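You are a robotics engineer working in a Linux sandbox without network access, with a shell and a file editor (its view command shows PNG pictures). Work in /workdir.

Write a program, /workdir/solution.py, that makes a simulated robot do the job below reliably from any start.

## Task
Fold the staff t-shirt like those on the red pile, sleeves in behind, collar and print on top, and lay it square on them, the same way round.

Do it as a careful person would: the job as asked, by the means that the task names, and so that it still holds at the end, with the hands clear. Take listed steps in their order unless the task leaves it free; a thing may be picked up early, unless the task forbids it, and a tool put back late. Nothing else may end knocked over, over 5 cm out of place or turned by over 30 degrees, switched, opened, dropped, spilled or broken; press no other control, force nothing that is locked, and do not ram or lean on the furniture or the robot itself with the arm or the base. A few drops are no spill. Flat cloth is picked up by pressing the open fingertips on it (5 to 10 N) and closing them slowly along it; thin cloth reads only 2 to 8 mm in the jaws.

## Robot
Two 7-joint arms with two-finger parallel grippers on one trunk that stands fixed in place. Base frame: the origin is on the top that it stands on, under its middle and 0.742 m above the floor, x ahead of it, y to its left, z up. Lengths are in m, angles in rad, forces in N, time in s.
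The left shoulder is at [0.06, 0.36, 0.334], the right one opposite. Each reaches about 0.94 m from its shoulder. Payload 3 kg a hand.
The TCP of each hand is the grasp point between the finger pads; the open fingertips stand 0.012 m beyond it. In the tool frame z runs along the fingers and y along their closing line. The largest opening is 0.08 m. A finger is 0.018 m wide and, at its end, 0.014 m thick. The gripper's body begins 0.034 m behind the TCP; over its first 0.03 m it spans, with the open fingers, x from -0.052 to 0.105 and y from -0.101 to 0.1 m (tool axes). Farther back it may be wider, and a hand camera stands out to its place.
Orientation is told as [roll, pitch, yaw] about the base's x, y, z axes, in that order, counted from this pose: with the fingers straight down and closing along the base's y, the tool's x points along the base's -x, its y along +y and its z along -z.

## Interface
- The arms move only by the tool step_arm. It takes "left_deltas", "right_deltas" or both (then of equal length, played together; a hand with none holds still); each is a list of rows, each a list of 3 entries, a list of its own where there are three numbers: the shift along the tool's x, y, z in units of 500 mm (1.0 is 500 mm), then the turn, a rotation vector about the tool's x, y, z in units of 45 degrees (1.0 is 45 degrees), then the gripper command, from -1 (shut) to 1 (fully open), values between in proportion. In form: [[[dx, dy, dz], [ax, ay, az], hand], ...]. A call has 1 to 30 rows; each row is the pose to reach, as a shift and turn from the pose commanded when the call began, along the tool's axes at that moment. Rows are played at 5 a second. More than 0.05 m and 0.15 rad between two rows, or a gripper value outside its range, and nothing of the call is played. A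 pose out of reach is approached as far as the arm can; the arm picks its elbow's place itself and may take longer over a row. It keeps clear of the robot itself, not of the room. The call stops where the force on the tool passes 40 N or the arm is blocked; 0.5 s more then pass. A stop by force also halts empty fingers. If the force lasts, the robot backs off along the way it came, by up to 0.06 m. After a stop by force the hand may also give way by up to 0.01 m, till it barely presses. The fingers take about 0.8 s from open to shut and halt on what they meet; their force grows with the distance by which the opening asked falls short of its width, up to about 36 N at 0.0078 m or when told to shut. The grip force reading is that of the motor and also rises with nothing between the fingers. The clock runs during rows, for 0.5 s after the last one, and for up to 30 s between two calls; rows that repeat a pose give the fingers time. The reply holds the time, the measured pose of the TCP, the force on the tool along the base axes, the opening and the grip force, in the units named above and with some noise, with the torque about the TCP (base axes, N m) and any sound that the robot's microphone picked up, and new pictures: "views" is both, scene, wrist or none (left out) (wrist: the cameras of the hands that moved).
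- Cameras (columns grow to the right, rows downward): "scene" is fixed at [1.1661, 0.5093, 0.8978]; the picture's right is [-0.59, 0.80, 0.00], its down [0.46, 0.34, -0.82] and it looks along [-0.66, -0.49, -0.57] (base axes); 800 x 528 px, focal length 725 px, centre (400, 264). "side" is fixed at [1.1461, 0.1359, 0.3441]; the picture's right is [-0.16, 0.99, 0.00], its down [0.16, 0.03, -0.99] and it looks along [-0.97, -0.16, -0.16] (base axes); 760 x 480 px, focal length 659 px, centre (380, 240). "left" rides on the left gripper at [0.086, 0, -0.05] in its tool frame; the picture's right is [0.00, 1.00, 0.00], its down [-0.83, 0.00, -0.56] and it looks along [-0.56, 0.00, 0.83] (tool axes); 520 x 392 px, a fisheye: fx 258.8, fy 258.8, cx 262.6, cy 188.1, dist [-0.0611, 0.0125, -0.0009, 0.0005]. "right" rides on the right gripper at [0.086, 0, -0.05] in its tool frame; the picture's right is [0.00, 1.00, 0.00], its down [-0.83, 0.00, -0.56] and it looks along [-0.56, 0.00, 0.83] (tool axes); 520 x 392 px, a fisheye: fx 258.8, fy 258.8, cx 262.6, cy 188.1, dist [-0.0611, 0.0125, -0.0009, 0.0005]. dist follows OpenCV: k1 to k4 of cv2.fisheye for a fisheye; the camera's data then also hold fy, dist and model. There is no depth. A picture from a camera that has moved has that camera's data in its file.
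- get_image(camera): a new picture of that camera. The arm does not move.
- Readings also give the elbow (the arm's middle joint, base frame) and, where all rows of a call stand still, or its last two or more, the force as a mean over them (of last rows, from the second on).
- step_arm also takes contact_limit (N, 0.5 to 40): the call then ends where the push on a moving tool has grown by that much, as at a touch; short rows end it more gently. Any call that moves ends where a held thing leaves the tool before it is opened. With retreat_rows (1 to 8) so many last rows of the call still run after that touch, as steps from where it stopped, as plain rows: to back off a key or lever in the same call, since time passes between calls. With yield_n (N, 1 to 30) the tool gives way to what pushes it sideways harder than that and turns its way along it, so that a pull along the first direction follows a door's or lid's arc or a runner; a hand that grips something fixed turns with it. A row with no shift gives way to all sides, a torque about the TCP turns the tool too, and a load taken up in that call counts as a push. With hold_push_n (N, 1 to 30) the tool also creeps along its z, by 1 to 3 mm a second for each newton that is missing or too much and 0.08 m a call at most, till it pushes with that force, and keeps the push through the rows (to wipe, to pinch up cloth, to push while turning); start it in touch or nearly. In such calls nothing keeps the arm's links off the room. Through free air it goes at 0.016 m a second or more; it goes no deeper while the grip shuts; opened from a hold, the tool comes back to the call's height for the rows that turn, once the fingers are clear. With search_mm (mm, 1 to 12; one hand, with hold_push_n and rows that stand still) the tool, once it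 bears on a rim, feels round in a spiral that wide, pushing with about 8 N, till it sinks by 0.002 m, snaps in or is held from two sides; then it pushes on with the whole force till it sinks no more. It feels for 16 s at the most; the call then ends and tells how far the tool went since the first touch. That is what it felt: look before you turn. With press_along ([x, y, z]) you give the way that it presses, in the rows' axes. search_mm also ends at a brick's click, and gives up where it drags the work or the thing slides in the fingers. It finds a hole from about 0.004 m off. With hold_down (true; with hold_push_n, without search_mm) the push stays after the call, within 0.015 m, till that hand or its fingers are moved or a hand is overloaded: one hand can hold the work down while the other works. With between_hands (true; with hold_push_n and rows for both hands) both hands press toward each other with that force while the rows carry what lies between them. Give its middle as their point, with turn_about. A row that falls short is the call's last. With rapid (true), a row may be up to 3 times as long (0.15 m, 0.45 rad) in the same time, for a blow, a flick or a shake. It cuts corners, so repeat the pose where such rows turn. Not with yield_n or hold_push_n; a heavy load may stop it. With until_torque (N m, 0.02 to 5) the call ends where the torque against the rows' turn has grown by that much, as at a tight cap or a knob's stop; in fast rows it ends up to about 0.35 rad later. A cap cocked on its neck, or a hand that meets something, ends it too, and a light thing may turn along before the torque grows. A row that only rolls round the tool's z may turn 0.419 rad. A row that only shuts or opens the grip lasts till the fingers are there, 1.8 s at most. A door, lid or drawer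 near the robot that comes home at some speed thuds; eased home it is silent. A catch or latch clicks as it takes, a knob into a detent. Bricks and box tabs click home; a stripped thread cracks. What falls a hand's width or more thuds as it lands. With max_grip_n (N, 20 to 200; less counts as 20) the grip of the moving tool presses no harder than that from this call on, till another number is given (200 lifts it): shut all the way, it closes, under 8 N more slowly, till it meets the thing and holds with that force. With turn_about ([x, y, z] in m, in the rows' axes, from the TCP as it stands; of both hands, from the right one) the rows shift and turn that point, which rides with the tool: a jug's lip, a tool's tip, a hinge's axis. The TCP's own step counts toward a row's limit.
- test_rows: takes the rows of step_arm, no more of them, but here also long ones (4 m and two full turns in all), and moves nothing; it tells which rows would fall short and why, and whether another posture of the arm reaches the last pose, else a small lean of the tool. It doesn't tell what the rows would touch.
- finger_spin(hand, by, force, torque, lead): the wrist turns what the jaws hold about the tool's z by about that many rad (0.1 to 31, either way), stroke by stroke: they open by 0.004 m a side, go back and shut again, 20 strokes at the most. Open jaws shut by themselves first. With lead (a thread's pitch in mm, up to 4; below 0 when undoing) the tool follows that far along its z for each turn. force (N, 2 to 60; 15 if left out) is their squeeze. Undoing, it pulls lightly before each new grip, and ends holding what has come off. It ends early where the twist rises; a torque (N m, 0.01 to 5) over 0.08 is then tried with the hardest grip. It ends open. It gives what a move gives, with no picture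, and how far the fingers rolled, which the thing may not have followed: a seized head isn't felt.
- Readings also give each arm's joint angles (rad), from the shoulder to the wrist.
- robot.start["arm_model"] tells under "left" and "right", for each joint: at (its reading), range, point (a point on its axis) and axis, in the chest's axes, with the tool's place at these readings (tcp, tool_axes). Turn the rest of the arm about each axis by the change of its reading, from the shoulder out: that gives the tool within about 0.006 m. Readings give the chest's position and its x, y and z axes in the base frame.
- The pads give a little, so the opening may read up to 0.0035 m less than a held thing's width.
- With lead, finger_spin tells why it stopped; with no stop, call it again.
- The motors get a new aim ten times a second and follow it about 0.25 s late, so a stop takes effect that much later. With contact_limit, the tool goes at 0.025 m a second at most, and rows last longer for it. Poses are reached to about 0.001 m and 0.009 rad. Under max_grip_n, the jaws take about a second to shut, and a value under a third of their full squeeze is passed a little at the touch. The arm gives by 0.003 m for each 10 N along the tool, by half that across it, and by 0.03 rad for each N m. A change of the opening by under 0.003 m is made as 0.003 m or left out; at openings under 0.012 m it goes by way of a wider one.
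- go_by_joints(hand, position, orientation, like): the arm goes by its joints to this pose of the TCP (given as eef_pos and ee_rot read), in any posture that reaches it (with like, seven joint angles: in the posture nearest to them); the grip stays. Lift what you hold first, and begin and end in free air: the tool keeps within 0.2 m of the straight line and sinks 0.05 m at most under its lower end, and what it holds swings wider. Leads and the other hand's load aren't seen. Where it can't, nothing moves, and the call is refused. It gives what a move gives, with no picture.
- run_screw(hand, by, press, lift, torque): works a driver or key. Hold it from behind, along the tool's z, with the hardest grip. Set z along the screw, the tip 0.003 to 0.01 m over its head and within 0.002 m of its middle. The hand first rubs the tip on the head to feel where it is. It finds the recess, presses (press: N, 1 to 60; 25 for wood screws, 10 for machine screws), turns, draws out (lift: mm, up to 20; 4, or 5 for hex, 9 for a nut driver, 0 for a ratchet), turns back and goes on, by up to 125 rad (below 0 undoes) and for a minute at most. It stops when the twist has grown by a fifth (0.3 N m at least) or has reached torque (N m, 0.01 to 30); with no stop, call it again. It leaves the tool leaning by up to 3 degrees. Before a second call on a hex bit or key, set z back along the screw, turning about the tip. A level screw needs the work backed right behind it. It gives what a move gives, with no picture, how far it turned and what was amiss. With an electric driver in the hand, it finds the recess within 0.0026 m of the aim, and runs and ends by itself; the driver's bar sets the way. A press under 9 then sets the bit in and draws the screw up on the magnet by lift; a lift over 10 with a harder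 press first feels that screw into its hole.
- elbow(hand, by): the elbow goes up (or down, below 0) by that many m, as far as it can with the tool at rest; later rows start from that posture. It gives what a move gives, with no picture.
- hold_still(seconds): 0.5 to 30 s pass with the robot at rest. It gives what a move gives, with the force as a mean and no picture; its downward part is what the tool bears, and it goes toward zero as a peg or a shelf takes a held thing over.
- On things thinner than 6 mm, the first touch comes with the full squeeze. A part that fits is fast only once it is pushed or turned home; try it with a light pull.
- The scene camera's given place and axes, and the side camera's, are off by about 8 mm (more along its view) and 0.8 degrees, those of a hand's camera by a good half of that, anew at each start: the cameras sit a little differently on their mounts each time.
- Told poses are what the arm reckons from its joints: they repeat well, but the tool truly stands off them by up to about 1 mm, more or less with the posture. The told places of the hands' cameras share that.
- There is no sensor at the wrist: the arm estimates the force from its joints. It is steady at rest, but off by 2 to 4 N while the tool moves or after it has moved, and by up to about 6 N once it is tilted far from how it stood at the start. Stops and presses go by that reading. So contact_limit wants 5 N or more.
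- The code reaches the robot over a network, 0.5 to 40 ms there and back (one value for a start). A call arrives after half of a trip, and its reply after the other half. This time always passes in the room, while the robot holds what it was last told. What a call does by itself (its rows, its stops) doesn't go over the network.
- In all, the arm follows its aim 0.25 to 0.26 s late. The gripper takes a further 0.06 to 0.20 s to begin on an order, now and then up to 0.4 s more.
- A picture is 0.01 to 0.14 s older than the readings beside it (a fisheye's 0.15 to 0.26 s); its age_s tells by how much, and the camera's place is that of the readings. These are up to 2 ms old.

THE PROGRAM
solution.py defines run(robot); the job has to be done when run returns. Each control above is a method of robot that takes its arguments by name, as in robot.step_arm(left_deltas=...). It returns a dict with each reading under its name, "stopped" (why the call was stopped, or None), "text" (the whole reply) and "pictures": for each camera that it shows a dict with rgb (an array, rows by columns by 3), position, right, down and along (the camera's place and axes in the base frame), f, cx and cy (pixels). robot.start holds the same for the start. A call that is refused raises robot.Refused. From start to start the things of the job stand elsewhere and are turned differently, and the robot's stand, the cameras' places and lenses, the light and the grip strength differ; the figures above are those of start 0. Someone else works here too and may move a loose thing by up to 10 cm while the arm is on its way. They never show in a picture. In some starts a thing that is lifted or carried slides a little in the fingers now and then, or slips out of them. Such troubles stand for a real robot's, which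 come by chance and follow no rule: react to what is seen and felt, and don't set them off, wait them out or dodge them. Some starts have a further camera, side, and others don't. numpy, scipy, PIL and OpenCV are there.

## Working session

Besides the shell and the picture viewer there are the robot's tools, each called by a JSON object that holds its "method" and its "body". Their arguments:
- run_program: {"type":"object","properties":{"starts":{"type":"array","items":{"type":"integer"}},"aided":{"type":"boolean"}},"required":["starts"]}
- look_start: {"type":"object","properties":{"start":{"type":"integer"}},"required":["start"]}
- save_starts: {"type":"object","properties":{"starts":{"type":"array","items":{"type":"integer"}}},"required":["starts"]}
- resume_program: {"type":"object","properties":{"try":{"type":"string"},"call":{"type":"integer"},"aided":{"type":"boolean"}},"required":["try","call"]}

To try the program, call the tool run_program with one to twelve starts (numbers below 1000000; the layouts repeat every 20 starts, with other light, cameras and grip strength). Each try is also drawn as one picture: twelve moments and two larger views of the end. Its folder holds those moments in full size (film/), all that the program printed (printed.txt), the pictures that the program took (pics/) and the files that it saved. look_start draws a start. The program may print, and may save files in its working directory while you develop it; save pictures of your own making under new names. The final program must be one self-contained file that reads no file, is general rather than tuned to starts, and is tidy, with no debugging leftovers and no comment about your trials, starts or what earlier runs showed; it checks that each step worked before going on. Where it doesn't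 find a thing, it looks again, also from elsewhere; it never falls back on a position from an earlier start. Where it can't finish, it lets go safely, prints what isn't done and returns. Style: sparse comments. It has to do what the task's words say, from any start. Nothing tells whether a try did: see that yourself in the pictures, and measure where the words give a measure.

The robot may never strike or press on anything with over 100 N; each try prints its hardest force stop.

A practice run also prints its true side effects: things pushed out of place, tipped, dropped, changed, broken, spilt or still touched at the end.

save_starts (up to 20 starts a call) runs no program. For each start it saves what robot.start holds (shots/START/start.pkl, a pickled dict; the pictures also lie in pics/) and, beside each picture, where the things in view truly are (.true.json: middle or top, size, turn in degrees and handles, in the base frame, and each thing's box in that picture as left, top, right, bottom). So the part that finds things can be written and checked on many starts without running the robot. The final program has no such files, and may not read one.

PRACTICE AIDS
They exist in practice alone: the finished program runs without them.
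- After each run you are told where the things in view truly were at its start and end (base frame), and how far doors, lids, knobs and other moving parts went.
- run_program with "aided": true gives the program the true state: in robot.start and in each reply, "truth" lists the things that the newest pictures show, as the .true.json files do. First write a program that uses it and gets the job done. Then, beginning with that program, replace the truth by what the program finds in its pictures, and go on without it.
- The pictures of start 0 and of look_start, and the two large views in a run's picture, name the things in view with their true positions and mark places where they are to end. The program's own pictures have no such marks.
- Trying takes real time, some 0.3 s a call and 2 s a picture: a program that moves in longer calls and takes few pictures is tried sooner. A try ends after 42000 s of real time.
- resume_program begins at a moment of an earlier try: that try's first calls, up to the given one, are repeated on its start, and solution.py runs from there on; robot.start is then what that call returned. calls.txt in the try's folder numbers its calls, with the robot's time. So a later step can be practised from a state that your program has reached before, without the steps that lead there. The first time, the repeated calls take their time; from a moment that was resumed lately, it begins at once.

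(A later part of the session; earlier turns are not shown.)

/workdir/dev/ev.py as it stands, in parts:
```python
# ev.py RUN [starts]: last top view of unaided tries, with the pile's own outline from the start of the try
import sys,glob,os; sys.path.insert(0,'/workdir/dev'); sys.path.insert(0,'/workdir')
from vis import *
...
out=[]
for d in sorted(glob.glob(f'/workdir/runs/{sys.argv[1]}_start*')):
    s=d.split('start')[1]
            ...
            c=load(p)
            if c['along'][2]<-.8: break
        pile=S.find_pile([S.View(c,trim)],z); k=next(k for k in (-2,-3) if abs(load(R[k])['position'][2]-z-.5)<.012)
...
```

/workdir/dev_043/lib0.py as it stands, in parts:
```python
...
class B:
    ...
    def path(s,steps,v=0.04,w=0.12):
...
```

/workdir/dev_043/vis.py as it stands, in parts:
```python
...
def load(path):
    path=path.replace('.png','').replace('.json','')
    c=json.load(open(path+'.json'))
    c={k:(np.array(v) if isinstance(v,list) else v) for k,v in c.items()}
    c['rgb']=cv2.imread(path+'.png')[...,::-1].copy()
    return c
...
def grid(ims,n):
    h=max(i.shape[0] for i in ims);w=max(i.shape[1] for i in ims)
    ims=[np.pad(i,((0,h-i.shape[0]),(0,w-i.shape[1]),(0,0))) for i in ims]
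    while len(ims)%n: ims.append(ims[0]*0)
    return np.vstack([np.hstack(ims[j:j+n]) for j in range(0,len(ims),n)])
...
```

View /workdir/v/a.jpg

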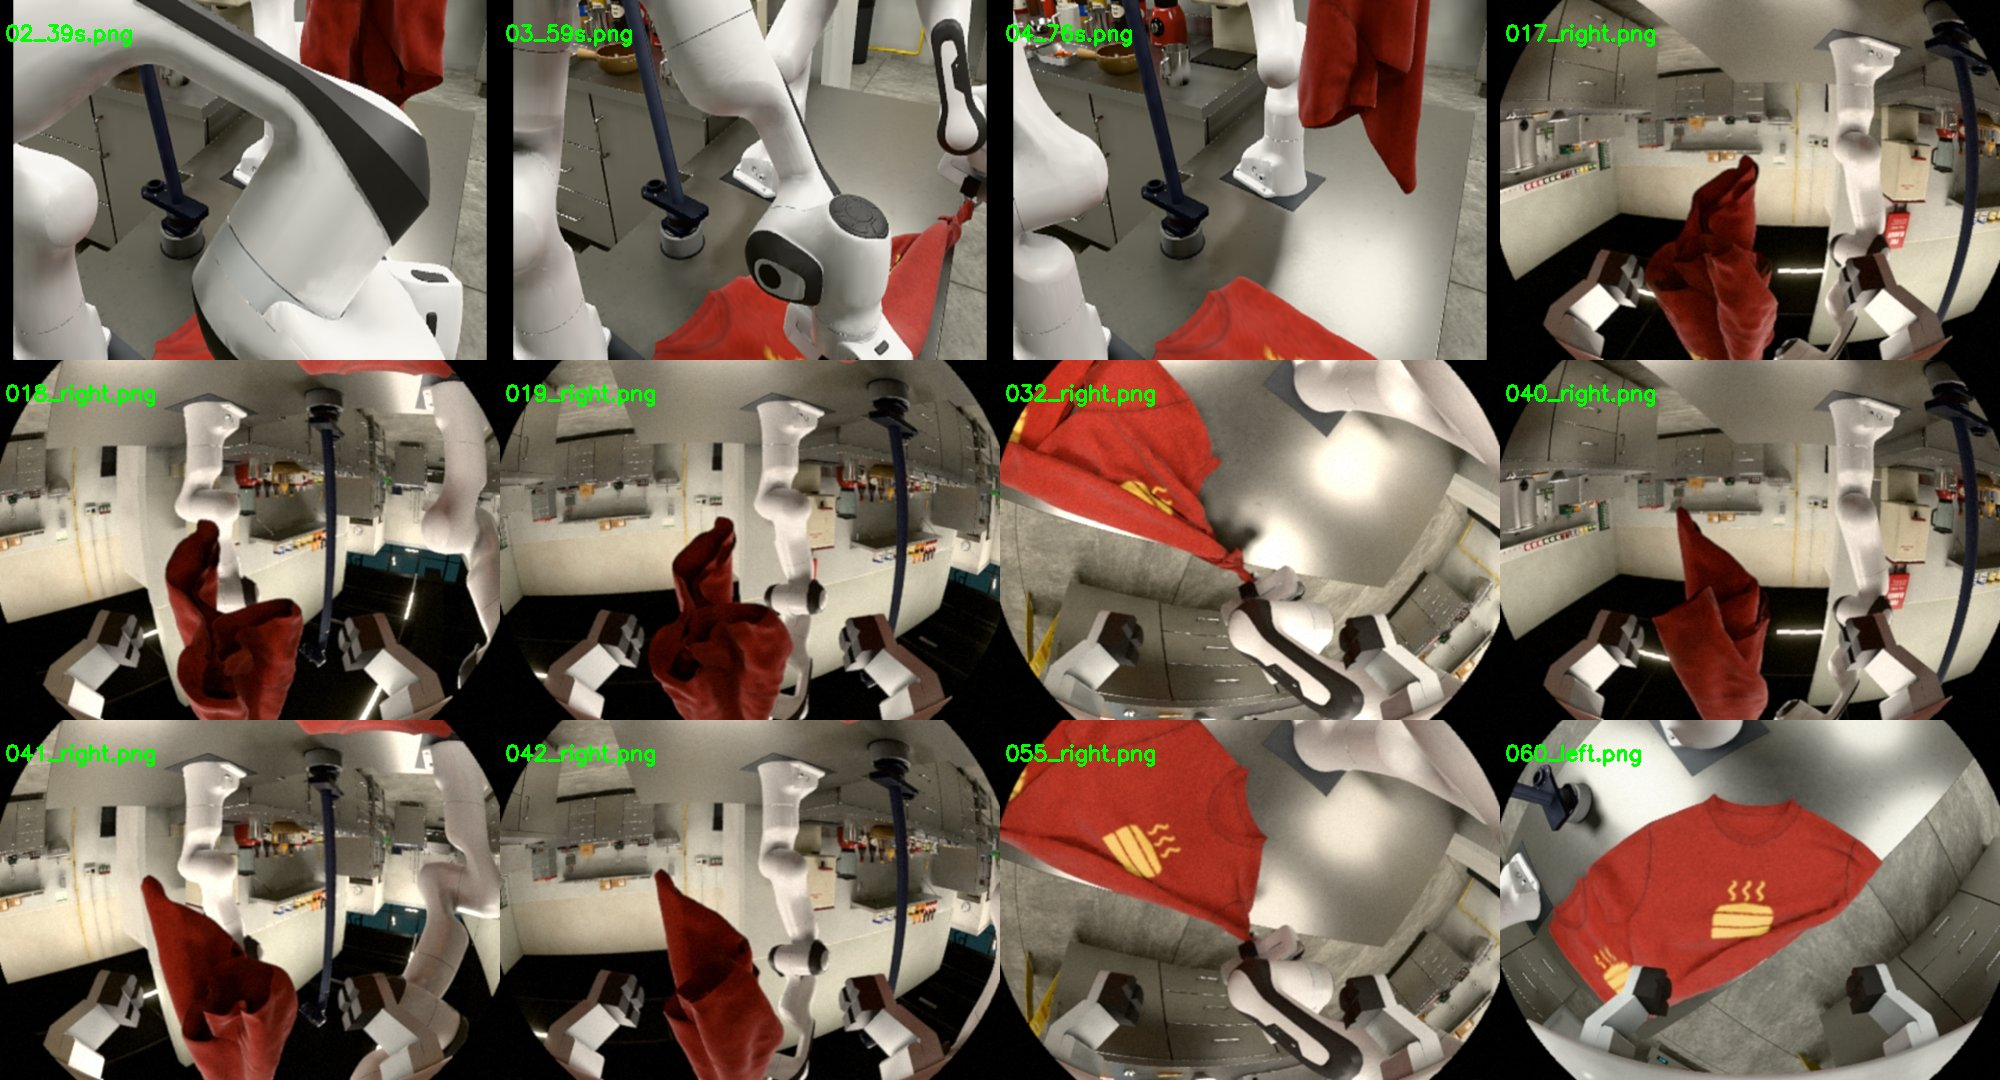

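```bash
cd /workdir && python3 - <<'E'
import sys,glob; sys.path.insert(0,'dev')
from vis import *
for p in sorted(glob.glob('runs/045_start505/pics/*_right.png')):
    c=load(p); print(p[-13:],c['position'].round(2),c['along'].round(2))
E
sed -i "s/if c\['along'\]\[2\]<-.8: break/if c['along'][2]<-.8 and abs(c['position'][2]-z-.48)<.015: break/" dev/ev.py; python3 dev/ev.py 044 417 2>&1 | grep -v Warn; python3 dev/ev.py 045 2>&1 | grep -v Warn
```

```text
000_right.png [ 0.33 -0.47  0.34] [ 0.56 -0.   -0.83]
001_right.png [ 0.4  -0.14  0.62] [ 0.1   0.06 -0.99]
002_right.png [ 0.58 -0.33  0.48] [ 0.1  -0.06 -0.99]
004_right.png [ 0.58 -0.33  0.48] [-0.1   0.06 -0.99]
005_right.png [ 0.28 -0.72  0.41] [ 0.54  0.17 -0.83]
007_right.png [ 0.4  -0.14  0.62] [ 0.1   0.06 -0.99]
008_right.png [ 0.28 -0.72  0.41] [ 0.54  0.17 -0.83]
022_right.png [ 0.54 -0.29  0.47] [ 0.12  0.01 -0.99]
025_right.png [ 0.39 -0.31  0.26] [-0.03  0.98  0.2 ]
026_right.png [ 0.64 -0.16  0.26] [-0.83  0.52  0.21]
028_right.png [ 0.54 -0.27  0.26] [-0.49  0.85  0.2 ]
040_right.png [ 0.31 -0.03  0.47] [ 0.2   0.06 -0.98]
045_right.png [ 0.31 -0.03  0.47] [ 0.2   0.06 -0.98]
061_right.png [ 0.54 -0.25  0.51] [ 0.21  0.12 -0.97]
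066_right.png [ 0.4  -0.05  0.47] [ 0.16  0.14 -0.98]
081_right.png [ 0.24 -0.32  0.63] [ 0.15  0.41 -0.9 ]
119_right.png [ 0.52 -0.31  0.49] [ 0.12  0.01 -0.99]
127_right.png [ 0.59 -0.33  0.47] [ 0.12  0.01 -0.99]
   pushed [-1.8 10. ] 22 back [-2.1  0.7] -5
417p pile [13.7 13.6 17.  18.1] beyond L R far collar: max [ 0.5  0.3  2.7 -0.2] median [ 0.4 -0.1  1.7 -1.1]
501 pile [13.6 13.6 17.  17.9] beyond L R far collar: max [0.9 0.9 0.5 1. ] median [ 0.4  0.5 -0.1  0.4]
   pushed [-0.5  6.2] 13 back [-0.8  0.1] -1
505p pile [13.5 13.5 16.8 17.5] beyond L R far collar: max [0.6 0.3 1.2 0.3] median [ 0.5 -0.   0.3 -0.9]
506 pile [13.8 13.9 17.1 18.2] beyond L R far collar: max [1.  0.3 1.1 1.1] median [ 0.8  0.   0.5 -0.3]
   pushed [-0.   2.6] 6 back [-0.6  0.2] 0
507p pile [13.8 13.8 17.1 17.9] beyond L R far collar: max [0.8 0.9 0.6 1.5] median [0.7 0.7 0.3 0.4]
508 pile [13.5 13.6 17.  17.8] beyond L R far collar: max [0.8 0.9 1.3 1.2] median [ 0.6  0.7  0.1 -0.5]
   pushed [-0.1  2.8] 7 back [-0.8 -0.1] 0
510p pile [13.4 13.4 16.8 17.4] beyond L R far collar: max [0.6 0.7 1.2 1.2] median [ 0.4  0.6  0.7 -0.3]
511 pile [13.7 13.7 17.  17.9] beyond L R far collar: max [0.9 1.2 0.2 2. ] median [ 0.6  0.6 -0.4  0. ]
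515 pile [13.8 13.9 17.2 18.1] beyond L R far collar: max [0.5 1.  0.5 1.5] median [ 0.3  0.8  0.4 -0.6]
   pushed [-0.2  2.2] 6 back [-0.2  0.2] 2
518p pile [13.6 13.6 16.9 17.4] beyond L R far collar: max [0.8 0.3 2.1 1.5] median [ 0.4  0.2  1.2 -0.1]
523 pile [13.6 13.6 17.  17.9] beyond L R far collar: max [0.9 1.4 0.2 1. ] median [ 0.8  1.  -0.2 -0.3]
529 pile [13.5 13.6 16.9 17.7] beyond L R far collar: max [0.7 1.1 1.6 1. ] median [ 0.6  0.7  0.8 -0.1]
   pushed [-1.7  9.8] 22 back [-2.8  0.6] -6
537p pile [13.5 13.5 16.9 17.5] beyond L R far collar: max [1.4 1.1 0.6 1.4] median [ 0.8  0.8 -0.1  0. ]
```

View /workdir/v/a.jpg

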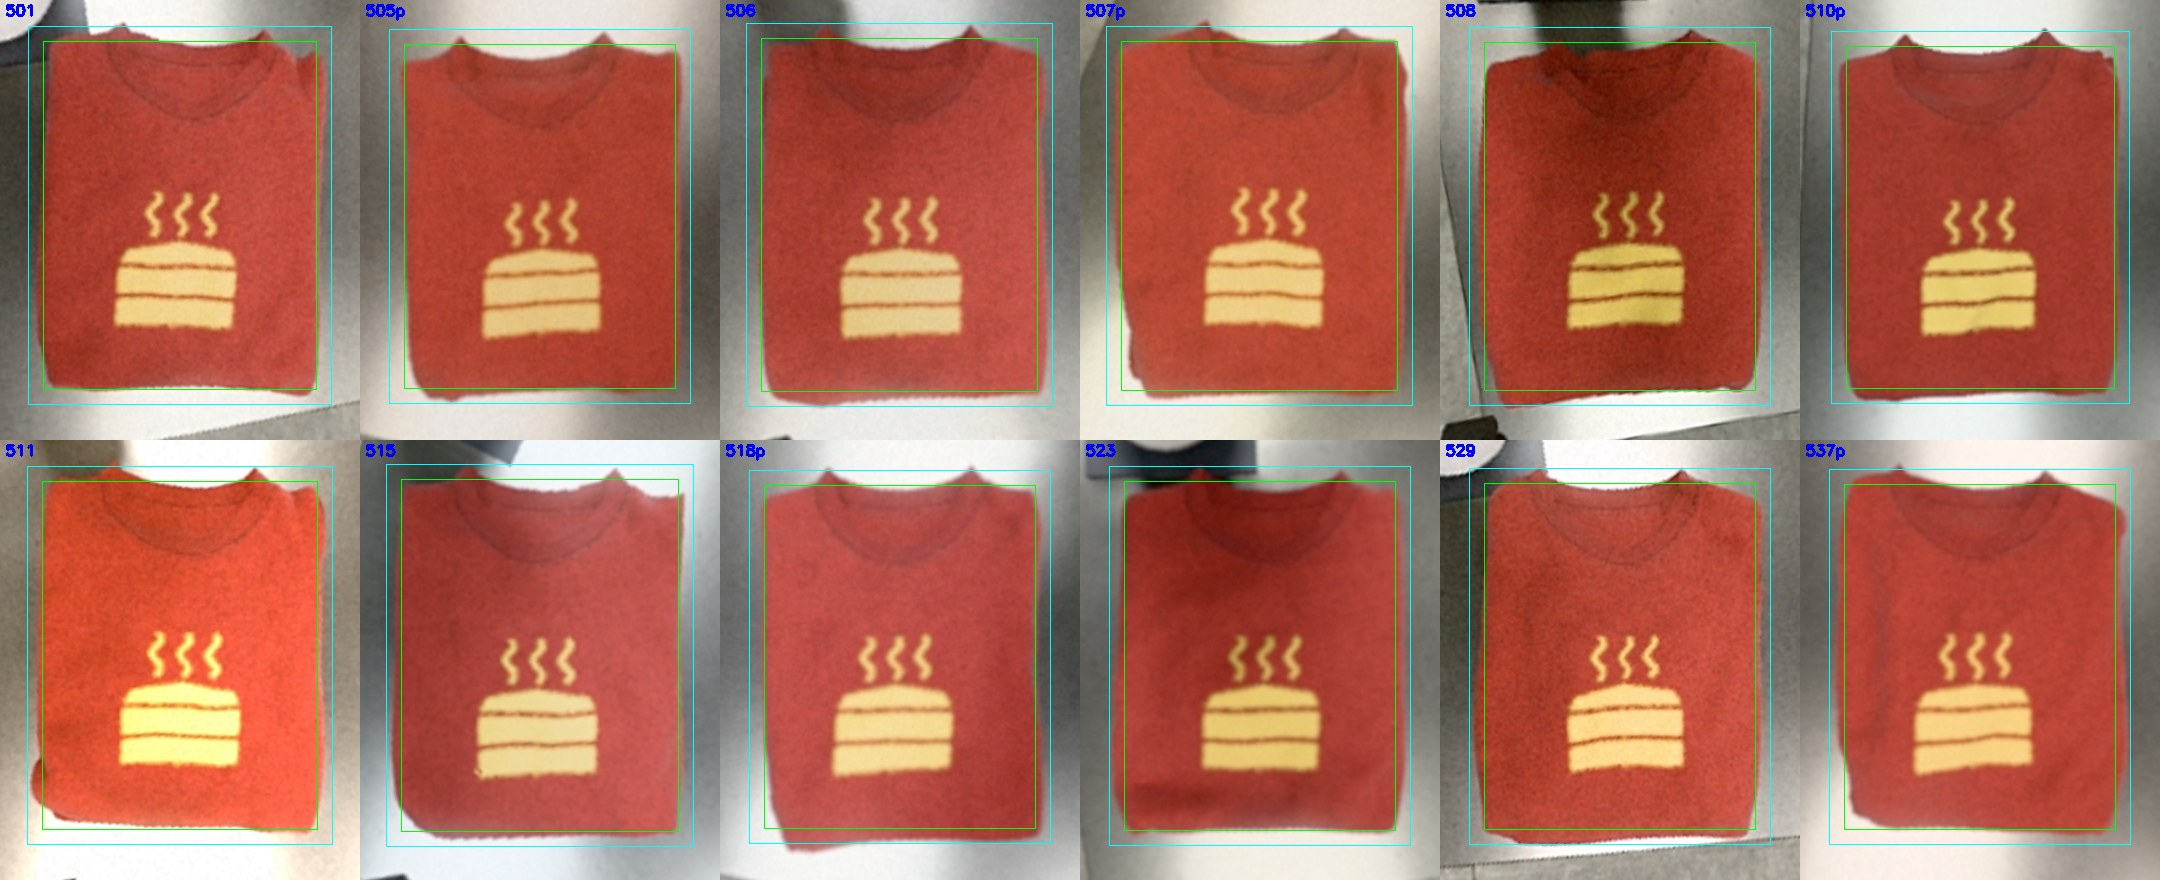

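```bash
cd /workdir && cat > dev/ev2.py <<'E'
# oblique end views: crops round the red cloth from the two large views of film.png
import cv2,glob,numpy as np,sys
sys.path.insert(0,'dev'); from vis import grid
from scipy import ndimage as N
ims=[]
for d in sorted(glob.glob(f'runs/{sys.argv[1]}_*')):
    im=cv2.imread(sorted(glob.glob(d+'/film/*'))[-1]); b,g,r=np.moveaxis(im.astype(float),2,0)
    L,n=N.label((r>1.9*g)&(r>45)); m=L==np.argmax(np.bincount(L.ravel())[1:])+1 if n else L==0
    y,x=np.nonzero(m); c=((x.min()+x.max())/2,(y.min()+y.max())/2); w=int(max(np.ptp(x),np.ptp(y)*1.33,150)*1.15)
    im=cv2.resize(cv2.getRectSubPix(im,(w,w*3//4),c),(480,360),interpolation=cv2.INTER_CUBIC); im=(255*(im/255.)**.8).astype('u1')
    cv2.putText(im,d.split('start')[1],(5,20),0,.7,(0,255,0),2); ims.append(im)
cv2.imwrite('v/b.jpg',grid(ims,4),[1,86])
E
python3 dev/ev2.py 045
```

```text
(no output)
```

View /workdir/v/b.jpg

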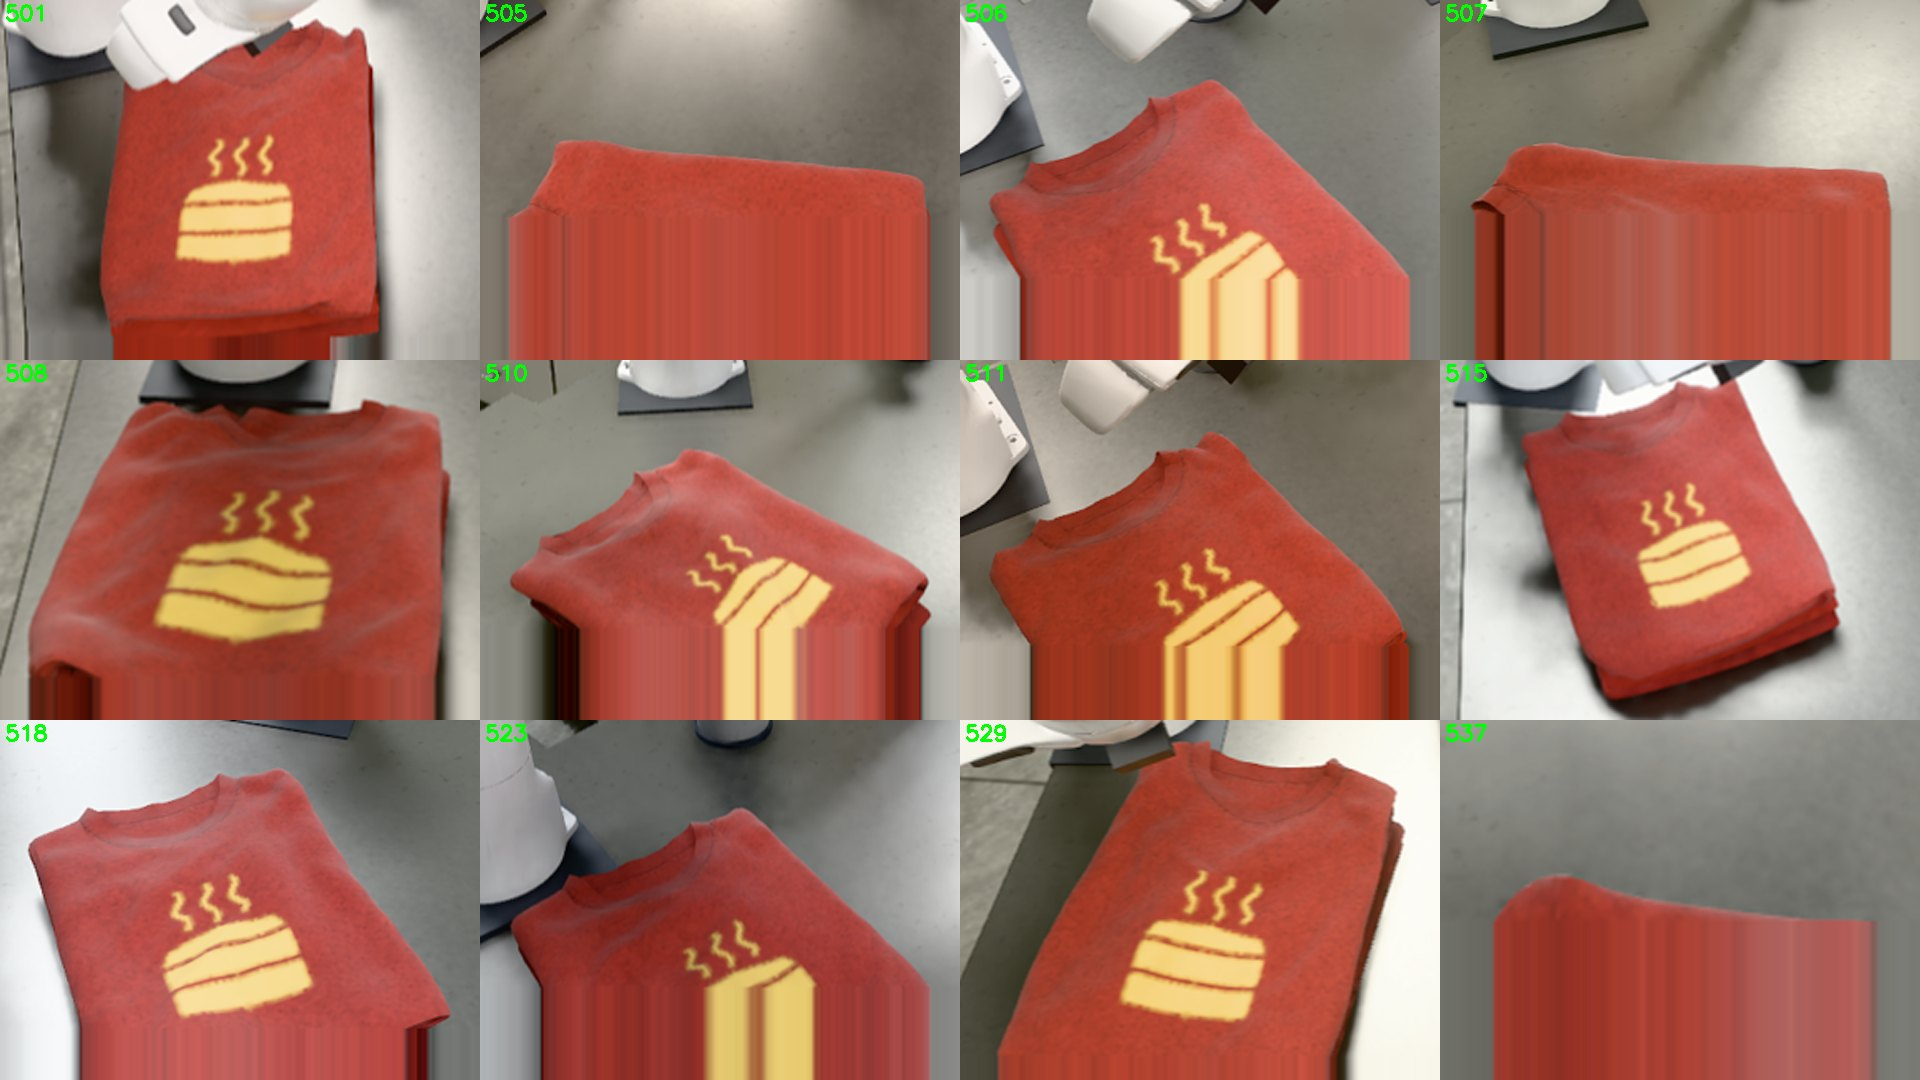

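{"method": "run_program", "body": {"starts": [71840,263902,918344,45689,530172,777013,104454,682296,359119,841561,12326,990875], "aided": false}}

```text
start 71840: the program ran to its end; ended at 217 s after 92 calls; force stops 0; side effects: none; picture: runs/046_start71840/film.png
truly, at the start (base frame, m): staff t-shirt middle [0.384, 0.086, 0.038], its own corners (two of the hem, then the upper outer ends) [[0.415, -0.004, -0.002], [0.363, 0.092, -0.005], [0.526, 0.038, 0.005], [0.343, 0.004, -0.005]], the middle of its top edge [0.389, 0.2, -0.001], 12% lying open; folded staff t-shirt middle [0.425, -0.239, 0.023], turned 107.0 degrees; folded staff t-shirt middle [0.428, -0.232, 0.004], turned 104.0 degrees
truly, at the end (base frame, m): staff t-shirt middle [0.434, -0.233, 0.044], its own corners (two of the hem, then the upper outer ends) [[0.32, -0.287, 0.038], [0.309, -0.227, 0.038], [0.382, -0.312, 0.049], [0.353, -0.193, 0.034]], the middle of its top edge [0.262, -0.278, 0.035], 28% lying open; folded staff t-shirt middle [0.425, -0.239, 0.023], turned 107.0 degrees; folded staff t-shirt middle [0.428, -0.232, 0.004], turned 104.0 degrees

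start 263902: the program ran to its end; ended at 210 s after 88 calls; force stops 0; side effects: none; picture: runs/046_start263902/film.png
truly, at the start (base frame, m): staff t-shirt middle [0.311, 0.008, 0.038], its own corners (two of the hem, then the upper outer ends) [[0.233, 0.062, -0.001], [0.331, 0.015, -0.004], [0.168, -0.036, 0.006], [0.297, 0.098, -0.005]], the middle of its top edge [0.374, -0.088, -0.001], 12% lying open; folded staff t-shirt middle [0.545, -0.277, 0.024], turned 153.0 degrees; folded staff t-shirt middle [0.542, -0.27, 0.004], turned 150.0 degrees
truly, at the end (base frame, m): staff t-shirt middle [0.55, -0.26, 0.044], its own corners (two of the hem, then the upper outer ends) [[0.485, -0.369, 0.038], [0.462, -0.35, 0.038], [0.571, -0.342, 0.045], [0.484, -0.277, 0.034]], the middle of its top edge [0.478, -0.424, 0.035], 29% lying open; folded staff t-shirt middle [0.545, -0.277, 0.024], turned 153.0 degrees; folded staff t-shirt middle [0.542, -0.27, 0.004], turned 150.0 degrees

start 918344: the program ran to its end; ended at 213 s after 87 calls; force stops 0; side effects: none; picture: runs/046_start918344/film.png
truly, at the start (base frame, m): staff t-shirt middle [0.311, -0.072, 0.042], its own corners (two of the hem, then the upper outer ends) [[0.378, -0.138, 0.003], [0.29, -0.076, 0.0], [0.459, -0.052, 0.01], [0.31, -0.163, -0.001]], the middle of its top edge [0.265, 0.033, 0.003], 12% lying open; folded staff t-shirt middle [0.505, -0.331, 0.027], turned 145.0 degrees; folded staff t-shirt middle [0.503, -0.323, 0.008], turned 142.0 degrees
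truly, at the end (base frame, m): staff t-shirt middle [0.512, -0.313, 0.048], its own corners (two of the hem, then the upper outer ends) [[0.461, -0.413, 0.039], [0.424, -0.404, 0.044], [0.516, -0.414, 0.047], [0.432, -0.314, 0.038]], the middle of its top edge [0.412, -0.467, 0.039], 29% lying open; folded staff t-shirt middle [0.504, -0.331, 0.028], turned 145.0 degrees; folded staff t-shirt middle [0.503, -0.323, 0.008], turned 142.0 degrees

start 45689: the program ran to its end; ended at 224 s after 90 calls; force stops 0; side effects: none; picture: runs/046_start45689/film.png
truly, at the start (base frame, m): staff t-shirt middle [0.424, 0.104, 0.041], its own corners (two of the hem, then the upper outer ends) [[0.421, 0.198, 0.002], [0.442, 0.092, -0.001], [0.303, 0.192, 0.009], [0.488, 0.169, -0.002]], the middle of its top edge [0.384, -0.004, 0.002], 12% lying open; folded staff t-shirt middle [0.355, -0.214, 0.027], turned 81.0 degrees; folded staff t-shirt middle [0.361, -0.209, 0.007], turned 79.0 degrees
truly, at the end (base frame, m): staff t-shirt middle [0.364, -0.217, 0.048], its own corners (two of the hem, then the upper outer ends) [[0.227, -0.198, 0.039], [0.25, -0.173, 0.039], [0.3, -0.254, 0.051], [0.329, -0.147, 0.037]], the middle of its top edge [0.188, -0.187, 0.038], 28% lying open; folded staff t-shirt middle [0.355, -0.214, 0.027], turned 81.0 degrees; folded staff t-shirt middle [0.361, -0.209, 0.007], turned 79.0 degrees

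start 530172: the program ran to its end; ended at 216 s after 90 calls; force stops 0; side effects: none; picture: runs/046_start530172/film.png
truly, at the start (base frame, m): staff t-shirt middle [0.333, 0.055, 0.041], its own corners (two of the hem, then the upper outer ends) [[0.25, 0.102, 0.002], [0.353, 0.065, -0.002], [0.195, -0.002, 0.008], [0.31, 0.144, -0.002]], the middle of its top edge [0.405, -0.034, 0.002], 12% lying open; folded staff t-shirt middle [0.595, -0.189, 0.026], turned 155.0 degrees; folded staff t-shirt middle [0.592, -0.182, 0.007], turned 152.0 degrees
truly, at the end (base frame, m): staff t-shirt middle [0.599, -0.179, 0.048], its own corners (two of the hem, then the upper outer ends) [[0.538, -0.282, 0.038], [0.519, -0.27, 0.044], [0.604, -0.258, 0.045], [0.521, -0.219, 0.037]], the middle of its top edge [0.518, -0.34, 0.038], 29% lying open; folded staff t-shirt middle [0.595, -0.189, 0.026], turned 155.0 degrees; folded staff t-shirt middle [0.592, -0.182, 0.007], turned 152.0 degrees

start 777013: the program ran to its end; ended at 231 s after 93 calls; force stops 0; side effects: none; picture: runs/046_start777013/film.png
truly, at the start (base frame, m): staff t-shirt middle [0.396, 0.184, 0.035], its own corners (two of the hem, then the upper outer ends) [[0.374, 0.276, -0.004], [0.416, 0.176, -0.007], [0.259, 0.245, 0.003], [0.445, 0.261, -0.007]], the middle of its top edge [0.38, 0.071, -0.004], 12% lying open; folded staff t-shirt middle [0.359, -0.103, 0.021], turned 98.0 degrees; folded staff t-shirt middle [0.363, -0.097, 0.002], turned 95.0 degrees
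truly, at the end (base frame, m): staff t-shirt middle [0.375, -0.096, 0.042], its own corners (two of the hem, then the upper outer ends) [[0.256, -0.115, 0.036], [0.243, -0.079, 0.036], [0.309, -0.157, 0.04], [0.317, -0.029, 0.032]], the middle of its top edge [0.198, -0.128, 0.033], 28% lying open; folded staff t-shirt middle [0.359, -0.103, 0.021], turned 98.0 degrees; folded staff t-shirt middle [0.363, -0.097, 0.002], turned 95.0 degrees

start 104454: the program ran to its end; ended at 200 s after 86 calls; force stops 0; side effects: none; picture: runs/046_start104454/film.png
truly, at the start (base frame, m): staff t-shirt middle [0.352, 0.025, 0.038], its own corners (two of the hem, then the upper outer ends) [[0.282, 0.088, -0.001], [0.373, 0.03, -0.004], [0.205, -0.002, 0.006], [0.349, 0.116, -0.005]], the middle of its top edge [0.403, -0.078, -0.001], 12% lying open; folded staff t-shirt middle [0.531, -0.281, 0.023], turned 147.0 degrees; folded staff t-shirt middle [0.53, -0.273, 0.004], turned 144.0 degrees
truly, at the end (base frame, m): staff t-shirt middle [0.541, -0.261, 0.045], its own corners (two of the hem, then the upper outer ends) [[0.484, -0.369, 0.035], [0.444, -0.352, 0.037], [0.545, -0.353, 0.048], [0.477, -0.267, 0.034]], the middle of its top edge [0.447, -0.414, 0.036], 28% lying open; folded staff t-shirt middle [0.531, -0.281, 0.024], turned 147.0 degrees; folded staff t-shirt middle [0.53, -0.273, 0.004], turned 144.0 degrees

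start 682296: the program ran to its end; ended at 228 s after 91 calls; force stops 0; side effects: none; picture: runs/046_start682296/film.png
truly, at the start (base frame, m): staff t-shirt middle [0.303, 0.069, 0.042], its own corners (two of the hem, then the upper outer ends) [[0.219, 0.112, 0.003], [0.322, 0.079, 0.0], [0.167, 0.006, 0.01], [0.277, 0.157, 0.0]], the middle of its top edge [0.378, -0.017, 0.003], 12% lying open; folded staff t-shirt middle [0.558, -0.231, 0.028], turned 157.0 degrees; folded staff t-shirt middle [0.555, -0.224, 0.009], turned 154.0 degrees
truly, at the end (base frame, m): staff t-shirt middle [0.556, -0.213, 0.049], its own corners (two of the hem, then the upper outer ends) [[0.506, -0.324, 0.042], [0.477, -0.313, 0.044], [0.565, -0.282, 0.052], [0.471, -0.245, 0.039]], the middle of its top edge [0.491, -0.383, 0.04], 28% lying open; folded staff t-shirt middle [0.558, -0.231, 0.028], turned 157.0 degrees; folded staff t-shirt middle [0.555, -0.224, 0.009], turned 154.0 degrees

start 359119: the program ran to its end; ended at 229 s after 91 calls; force stops 0; side effects: none; picture: runs/046_start359119/film.png
truly, at the start (base frame, m): staff t-shirt middle [0.495, 0.132, 0.038], its own corners (two of the hem, then the upper outer ends) [[0.491, 0.227, -0.001], [0.514, 0.12, -0.004], [0.373, 0.218, 0.006], [0.558, 0.199, -0.004]], the middle of its top edge [0.458, 0.024, -0.001], 12% lying open; folded staff t-shirt middle [0.357, -0.151, 0.024], turned 90.0 degrees; folded staff t-shirt middle [0.362, -0.145, 0.005], turned 88.0 degrees
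truly, at the end (base frame, m): staff t-shirt middle [0.37, -0.153, 0.045], its own corners (two of the hem, then the upper outer ends) [[0.245, -0.152, 0.035], [0.245, -0.119, 0.037], [0.308, -0.217, 0.043], [0.315, -0.083, 0.035]], the middle of its top edge [0.19, -0.143, 0.036], 28% lying open; folded staff t-shirt middle [0.357, -0.151, 0.024], turned 90.0 degrees; folded staff t-shirt middle [0.362, -0.145, 0.005], turned 88.0 degrees

start 841561: the program ran to its end; ended at 225 s after 89 calls; force stops 0; side effects: none; picture: runs/046_start841561/film.png
truly, at the start (base frame, m): staff t-shirt middle [0.405, 0.124, 0.04], its own corners (two of the hem, then the upper outer ends) [[0.393, 0.218, 0.001], [0.424, 0.114, -0.002], [0.276, 0.199, 0.008], [0.462, 0.196, -0.002]], the middle of its top edge [0.377, 0.013, 0.001], 12% lying open; folded staff t-shirt middle [0.348, -0.193, 0.026], turned 82.0 degrees; folded staff t-shirt middle [0.355, -0.188, 0.006], turned 79.0 degrees
truly, at the end (base frame, m): staff t-shirt middle [0.369, -0.198, 0.046], its own corners (two of the hem, then the upper outer ends) [[0.25, -0.176, 0.037], [0.261, -0.141, 0.042], [0.294, -0.241, 0.045], [0.321, -0.126, 0.037]], the middle of its top edge [0.188, -0.174, 0.037], 29% lying open; folded staff t-shirt middle [0.348, -0.192, 0.026], turned 82.0 degrees; folded staff t-shirt middle [0.355, -0.187, 0.006], turned 79.0 degrees

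start 12326: the program ran to its end; ended at 744 s after 304 calls; force stops 0; side effects: none; picture: runs/046_start12326/film.png
truly, at the start (base frame, m): staff t-shirt middle [0.391, 0.128, 0.042], its own corners (two of the hem, then the upper outer ends) [[0.359, 0.216, 0.003], [0.413, 0.122, -0.001], [0.249, 0.172, 0.009], [0.431, 0.21, -0.001]], the middle of its top edge [0.389, 0.013, 0.003], 12% lying open; folded staff t-shirt middle [0.381, -0.168, 0.027], turned 103.0 degrees; folded staff t-shirt middle [0.385, -0.161, 0.008], turned 100.0 degrees
truly, at the end (base frame, m): staff t-shirt middle [0.44, 0.108, 0.014], its own corners (two of the hem, then the upper outer ends) [[0.382, 0.099, 0.0], [0.469, 0.519, -0.001], [0.244, 0.128, -0.001], [0.613, -0.184, 0.003]], the middle of its top edge [0.314, -0.107, 0.039], 56% lying open
Attempt 1: a pose was out of reach.
Attempt 2: the shirt did not spread out.
Attempt 3: the shirt did not spread out.
Attempt 4: the hanging corner was missed.
Attempt 5: the hanging corner was missed.
Attempt 6: the shirt did not spread out.
Attempt 7: the shirt did not spread out.
Attempt 8: the shirt did not spread out.
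Not done: the shirt does not lie neatly folded on the pile.

start 990875: the program ran to its end; ended at 147 s after 62 calls; force stops 0; side effects: staff shirt on the floor; picture: runs/046_start990875/film.png
truly, at the start (base frame, m): staff t-shirt middle [0.374, 0.199, 0.036], its own corners (two of the hem, then the upper outer ends) [[0.345, 0.288, -0.003], [0.395, 0.192, -0.006], [0.233, 0.248, 0.004], [0.417, 0.28, -0.007]], the middle of its top edge [0.368, 0.084, -0.003], 12% lying open; folded staff t-shirt middle [0.329, -0.141, 0.022], turned 117.0 degrees; folded staff t-shirt middle [0.331, -0.133, 0.002], turned 115.0 degrees
truly, at the end (base frame, m): staff t-shirt middle [0.602, 0.198, -0.722], its own corners (two of the hem, then the upper outer ends) [[0.796, 0.12, -0.742], [0.522, 0.165, -0.736], [0.545, 0.268, -0.741], [0.653, 0.299, -0.747]], the middle of its top edge [0.536, 0.38, -0.746], 19% lying open
Attempt 1: the collar does not lie open.
Attempt 2: the collar does not lie open.
Attempt 3: the shirt is not in view.
Attempt 4: the shirt is not in view.
Attempt 5: the shirt is not in view.
Attempt 6: the shirt is not in view.
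Attempt 7: the shirt is not in view.
Attempt 8: the shirt is not in view.
Not done: the shirt does not lie neatly folded on the pile.
```

```bash
cd /workdir; cat > dev/seq.py <<'E'
# seq.py DIR lo hi [ncols] [w]: harness pictures lo..hi
import cv2,glob,numpy as np,sys
sys.path.insert(0,'/workdir/dev'); from vis import grid,load
d='/workdir/runs/'+sys.argv[1]; lo,hi=int(sys.argv[2]),int(sys.argv[3]); n=int((sys.argv[4:]or[4])[0]); w=int((sys.argv[5:]or[480])[0])
ims=[]
for f in sorted(glob.glob(d+'/pics/*.png')):
    if not lo<=int(f.split('/')[-1][:3])<=hi or abs(load(f)['position'][1])>.68: continue
    im=cv2.resize(cv2.imread(f),(w,w*3//4),interpolation=cv2.INTER_AREA); cv2.putText(im,f.split('/')[-1][:5],(5,20),0,.7,(0,255,0),2); ims.append(im)
cv2.imwrite('/workdir/v/a.jpg',grid(ims,n),[1,85])
E
ls runs/046_start990875/pics/*.png | xargs -n1 basename | tr '\n' ' '; cat runs/046_start990875/calls.txt | sed -n 14,36p | tr '\n' ';'; python3 dev/seq.py 046_start990875 15 44
```

```text
000_left.png 000_right.png 000_scene.png 000_side.png 001_left.png 001_right.png 002_left.png 002_right.png 003_left.png 003_right.png 005_left.png 005_right.png 006_left.png 006_right.png 008_left.png 008_right.png 017_right.png 019_right.png 020_right.png 032_right.png 037_left.png 037_right.png 041_left.png 041_right.png 045_left.png 045_right.png 047_left.png 047_right.png 048_left.png 048_right.png 051_left.png 051_right.png 052_left.png 052_right.png 053_left.png 053_right.png 059_left.png 059_right.png 060_left.png 060_right.png 062_left.png 062_right.png 064_left.png 064_right.png 065_left.png 065_right.png 067_left.png 067_right.png 071_left.png 071_right.png 072_left.png 072_right.png 073_left.png 073_right.png 076_left.png 076_right.png 077_left.png 077_right.png 078_left.png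 078_right.png 14 37.8 s step_arm;15 39.3 s step_arm;16 41.5 s step_arm;17 43.6 s step_arm;18 45.4 s step_arm;19 51.7 s step_arm;20 52.7 s elbow;21 55.2 s step_arm;22 58.1 s step_arm;23 59.4 s step_arm;24 62.5 s step_arm;25 64.3 s step_arm;26 66.6 s step_arm;27 67.9 s step_arm;28 72.9 s step_arm;29 75.4 s elbow;30 76.2 s step_arm;31 77.6 s step_arm;32 78.4 s step_arm;33 81.2 s step_arm;34 84.1 s step_arm;35 86.5 s step_arm;36 89.4 s step_arm;
```

View /workdir/v/a.jpg

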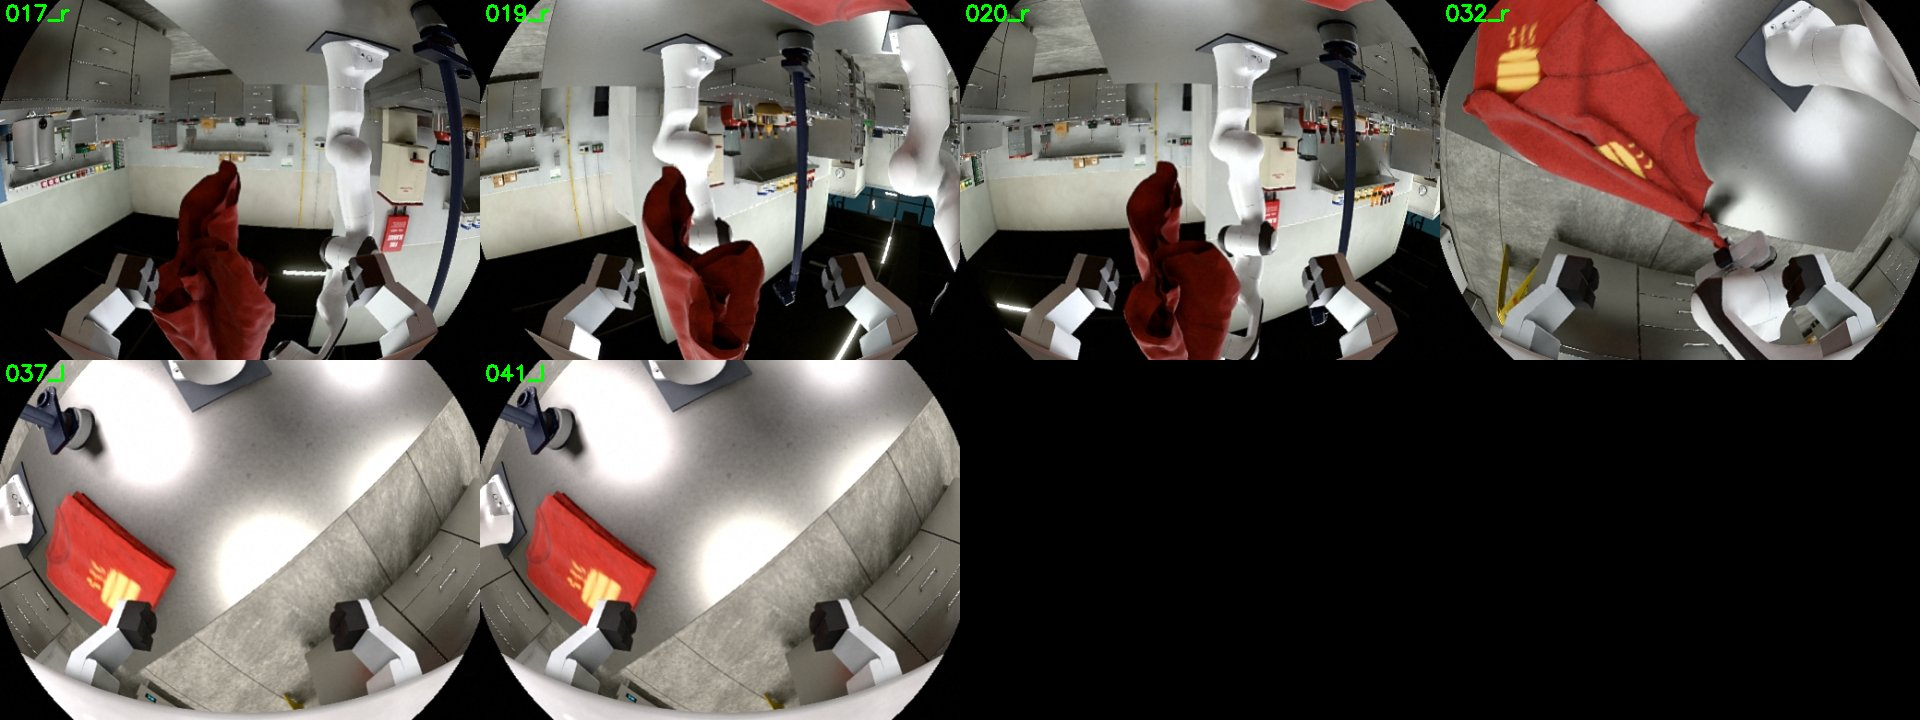

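View /workdir/runs/046_start990875/film.png

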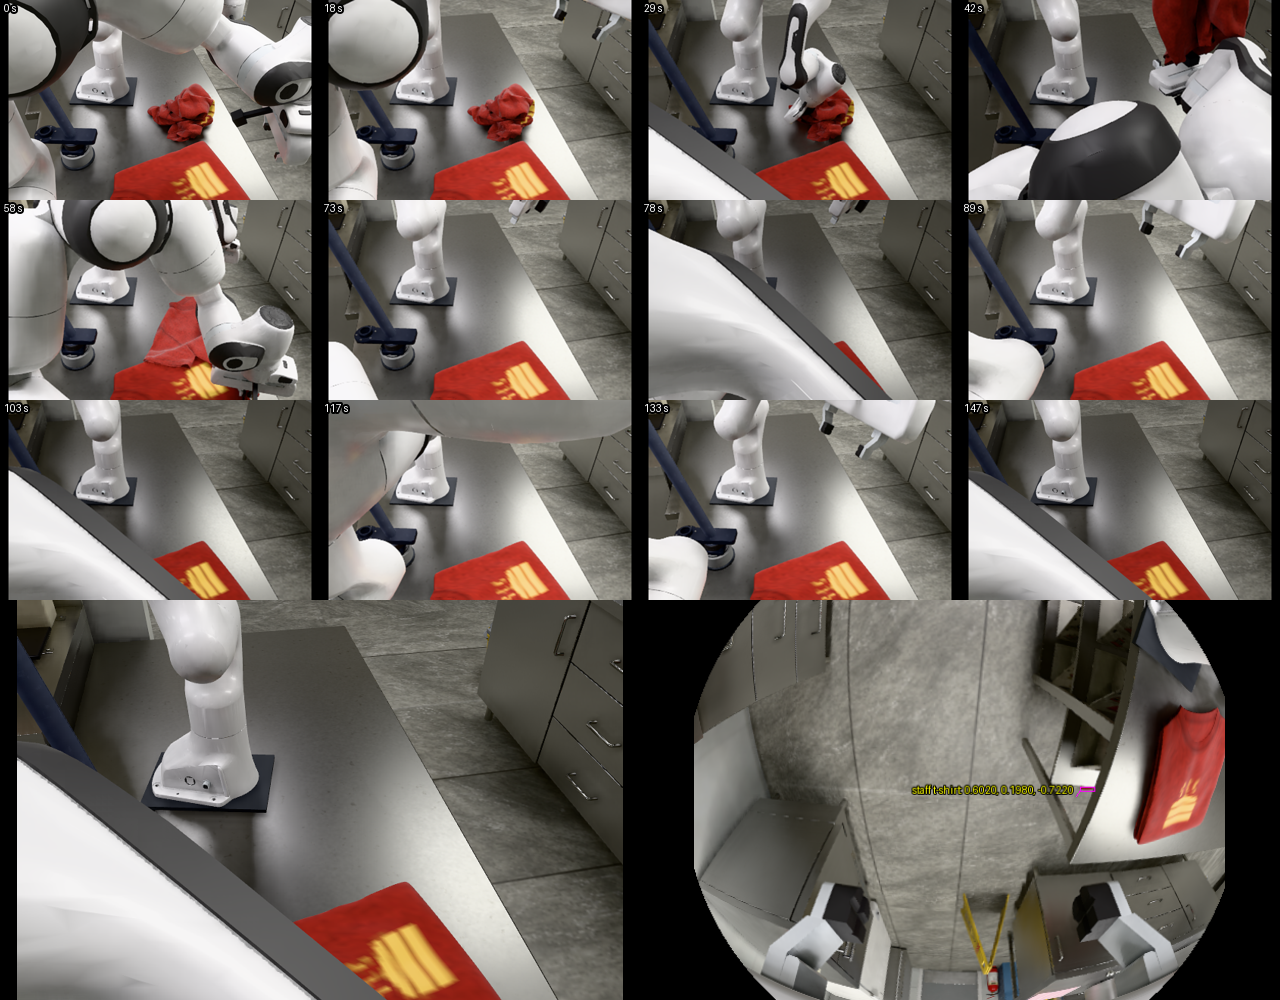

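```bash
cd /workdir && cat runs/046_start12326/calls.txt | sed -n 6,50p | tr '\n' ';' | sed 's/ s step_arm//g'; ls runs/046_start12326/pics/*.png | xargs -n1 basename | tr '\n' ' ' | sed 's/eft.png//g;s/ight.png//g'; python3 dev/seq.py 046_start12326 7 125 6 340
```

```text
6 21.2;7 22.6;8 23.9;9 26.0;10 27.7;11 28.4;12 32.5;13 35.0;14 37.1;15 38.6;16 40.6;17 42.8;18 44.9;19 51.2;20 52.8 s elbow;21 55.4;22 58.8;23 60.1;24 63.1;25 64.1;26 66.4;27 67.8;28 72.8;29 74.9 s elbow;30 76.7;31 78.0;32 80.3;33 83.5;34 84.6 s elbow;35 86.1;36 88.4;37 93.9;38 97.1;39 99.4;40 101.4 s elbow;41 105.0;42 105.9;43 111.3;44 112.1;45 113.2;46 116.5;47 121.7;48 124.1 s go_by_joints;49 125.3;50 126.0;000_l 000_r 000_scene.png 000_side.png 001_l 001_r 002_l 002_r 003_l 003_r 005_l 005_r 006_l 006_r 008_l 008_r 017_r 018_r 019_r 032_r 037_l 037_r 057_l 057_r 062_l 062_r 092_l 093_l 094_l 096_l 098_l 099_l 107_r 109_r 110_r 129_r 132_l 132_r 134_l 134_r 143_r 144_r 145_r 147_r 148_r 149_r 158_l 159_l 160_l 170_r 183_l 183_r 184_l 184_r 193_r 194_r 195_r 210_r 211_r 212_r 231_l 231_r 233_l 233_r 240_r 241_r 242_r 250_l 251_l 252_l 261_r 264_l 264_r 265_l 265_r 275_r 276_r 277_r 279_r 280_r 282_r 289_l 290_l 291_l 302_r 314_l 314_r 315_l 315_r 322_r 324_r 325_r 327_r 328_r 329_r 336_l 337_l 338_l 348_r 
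```

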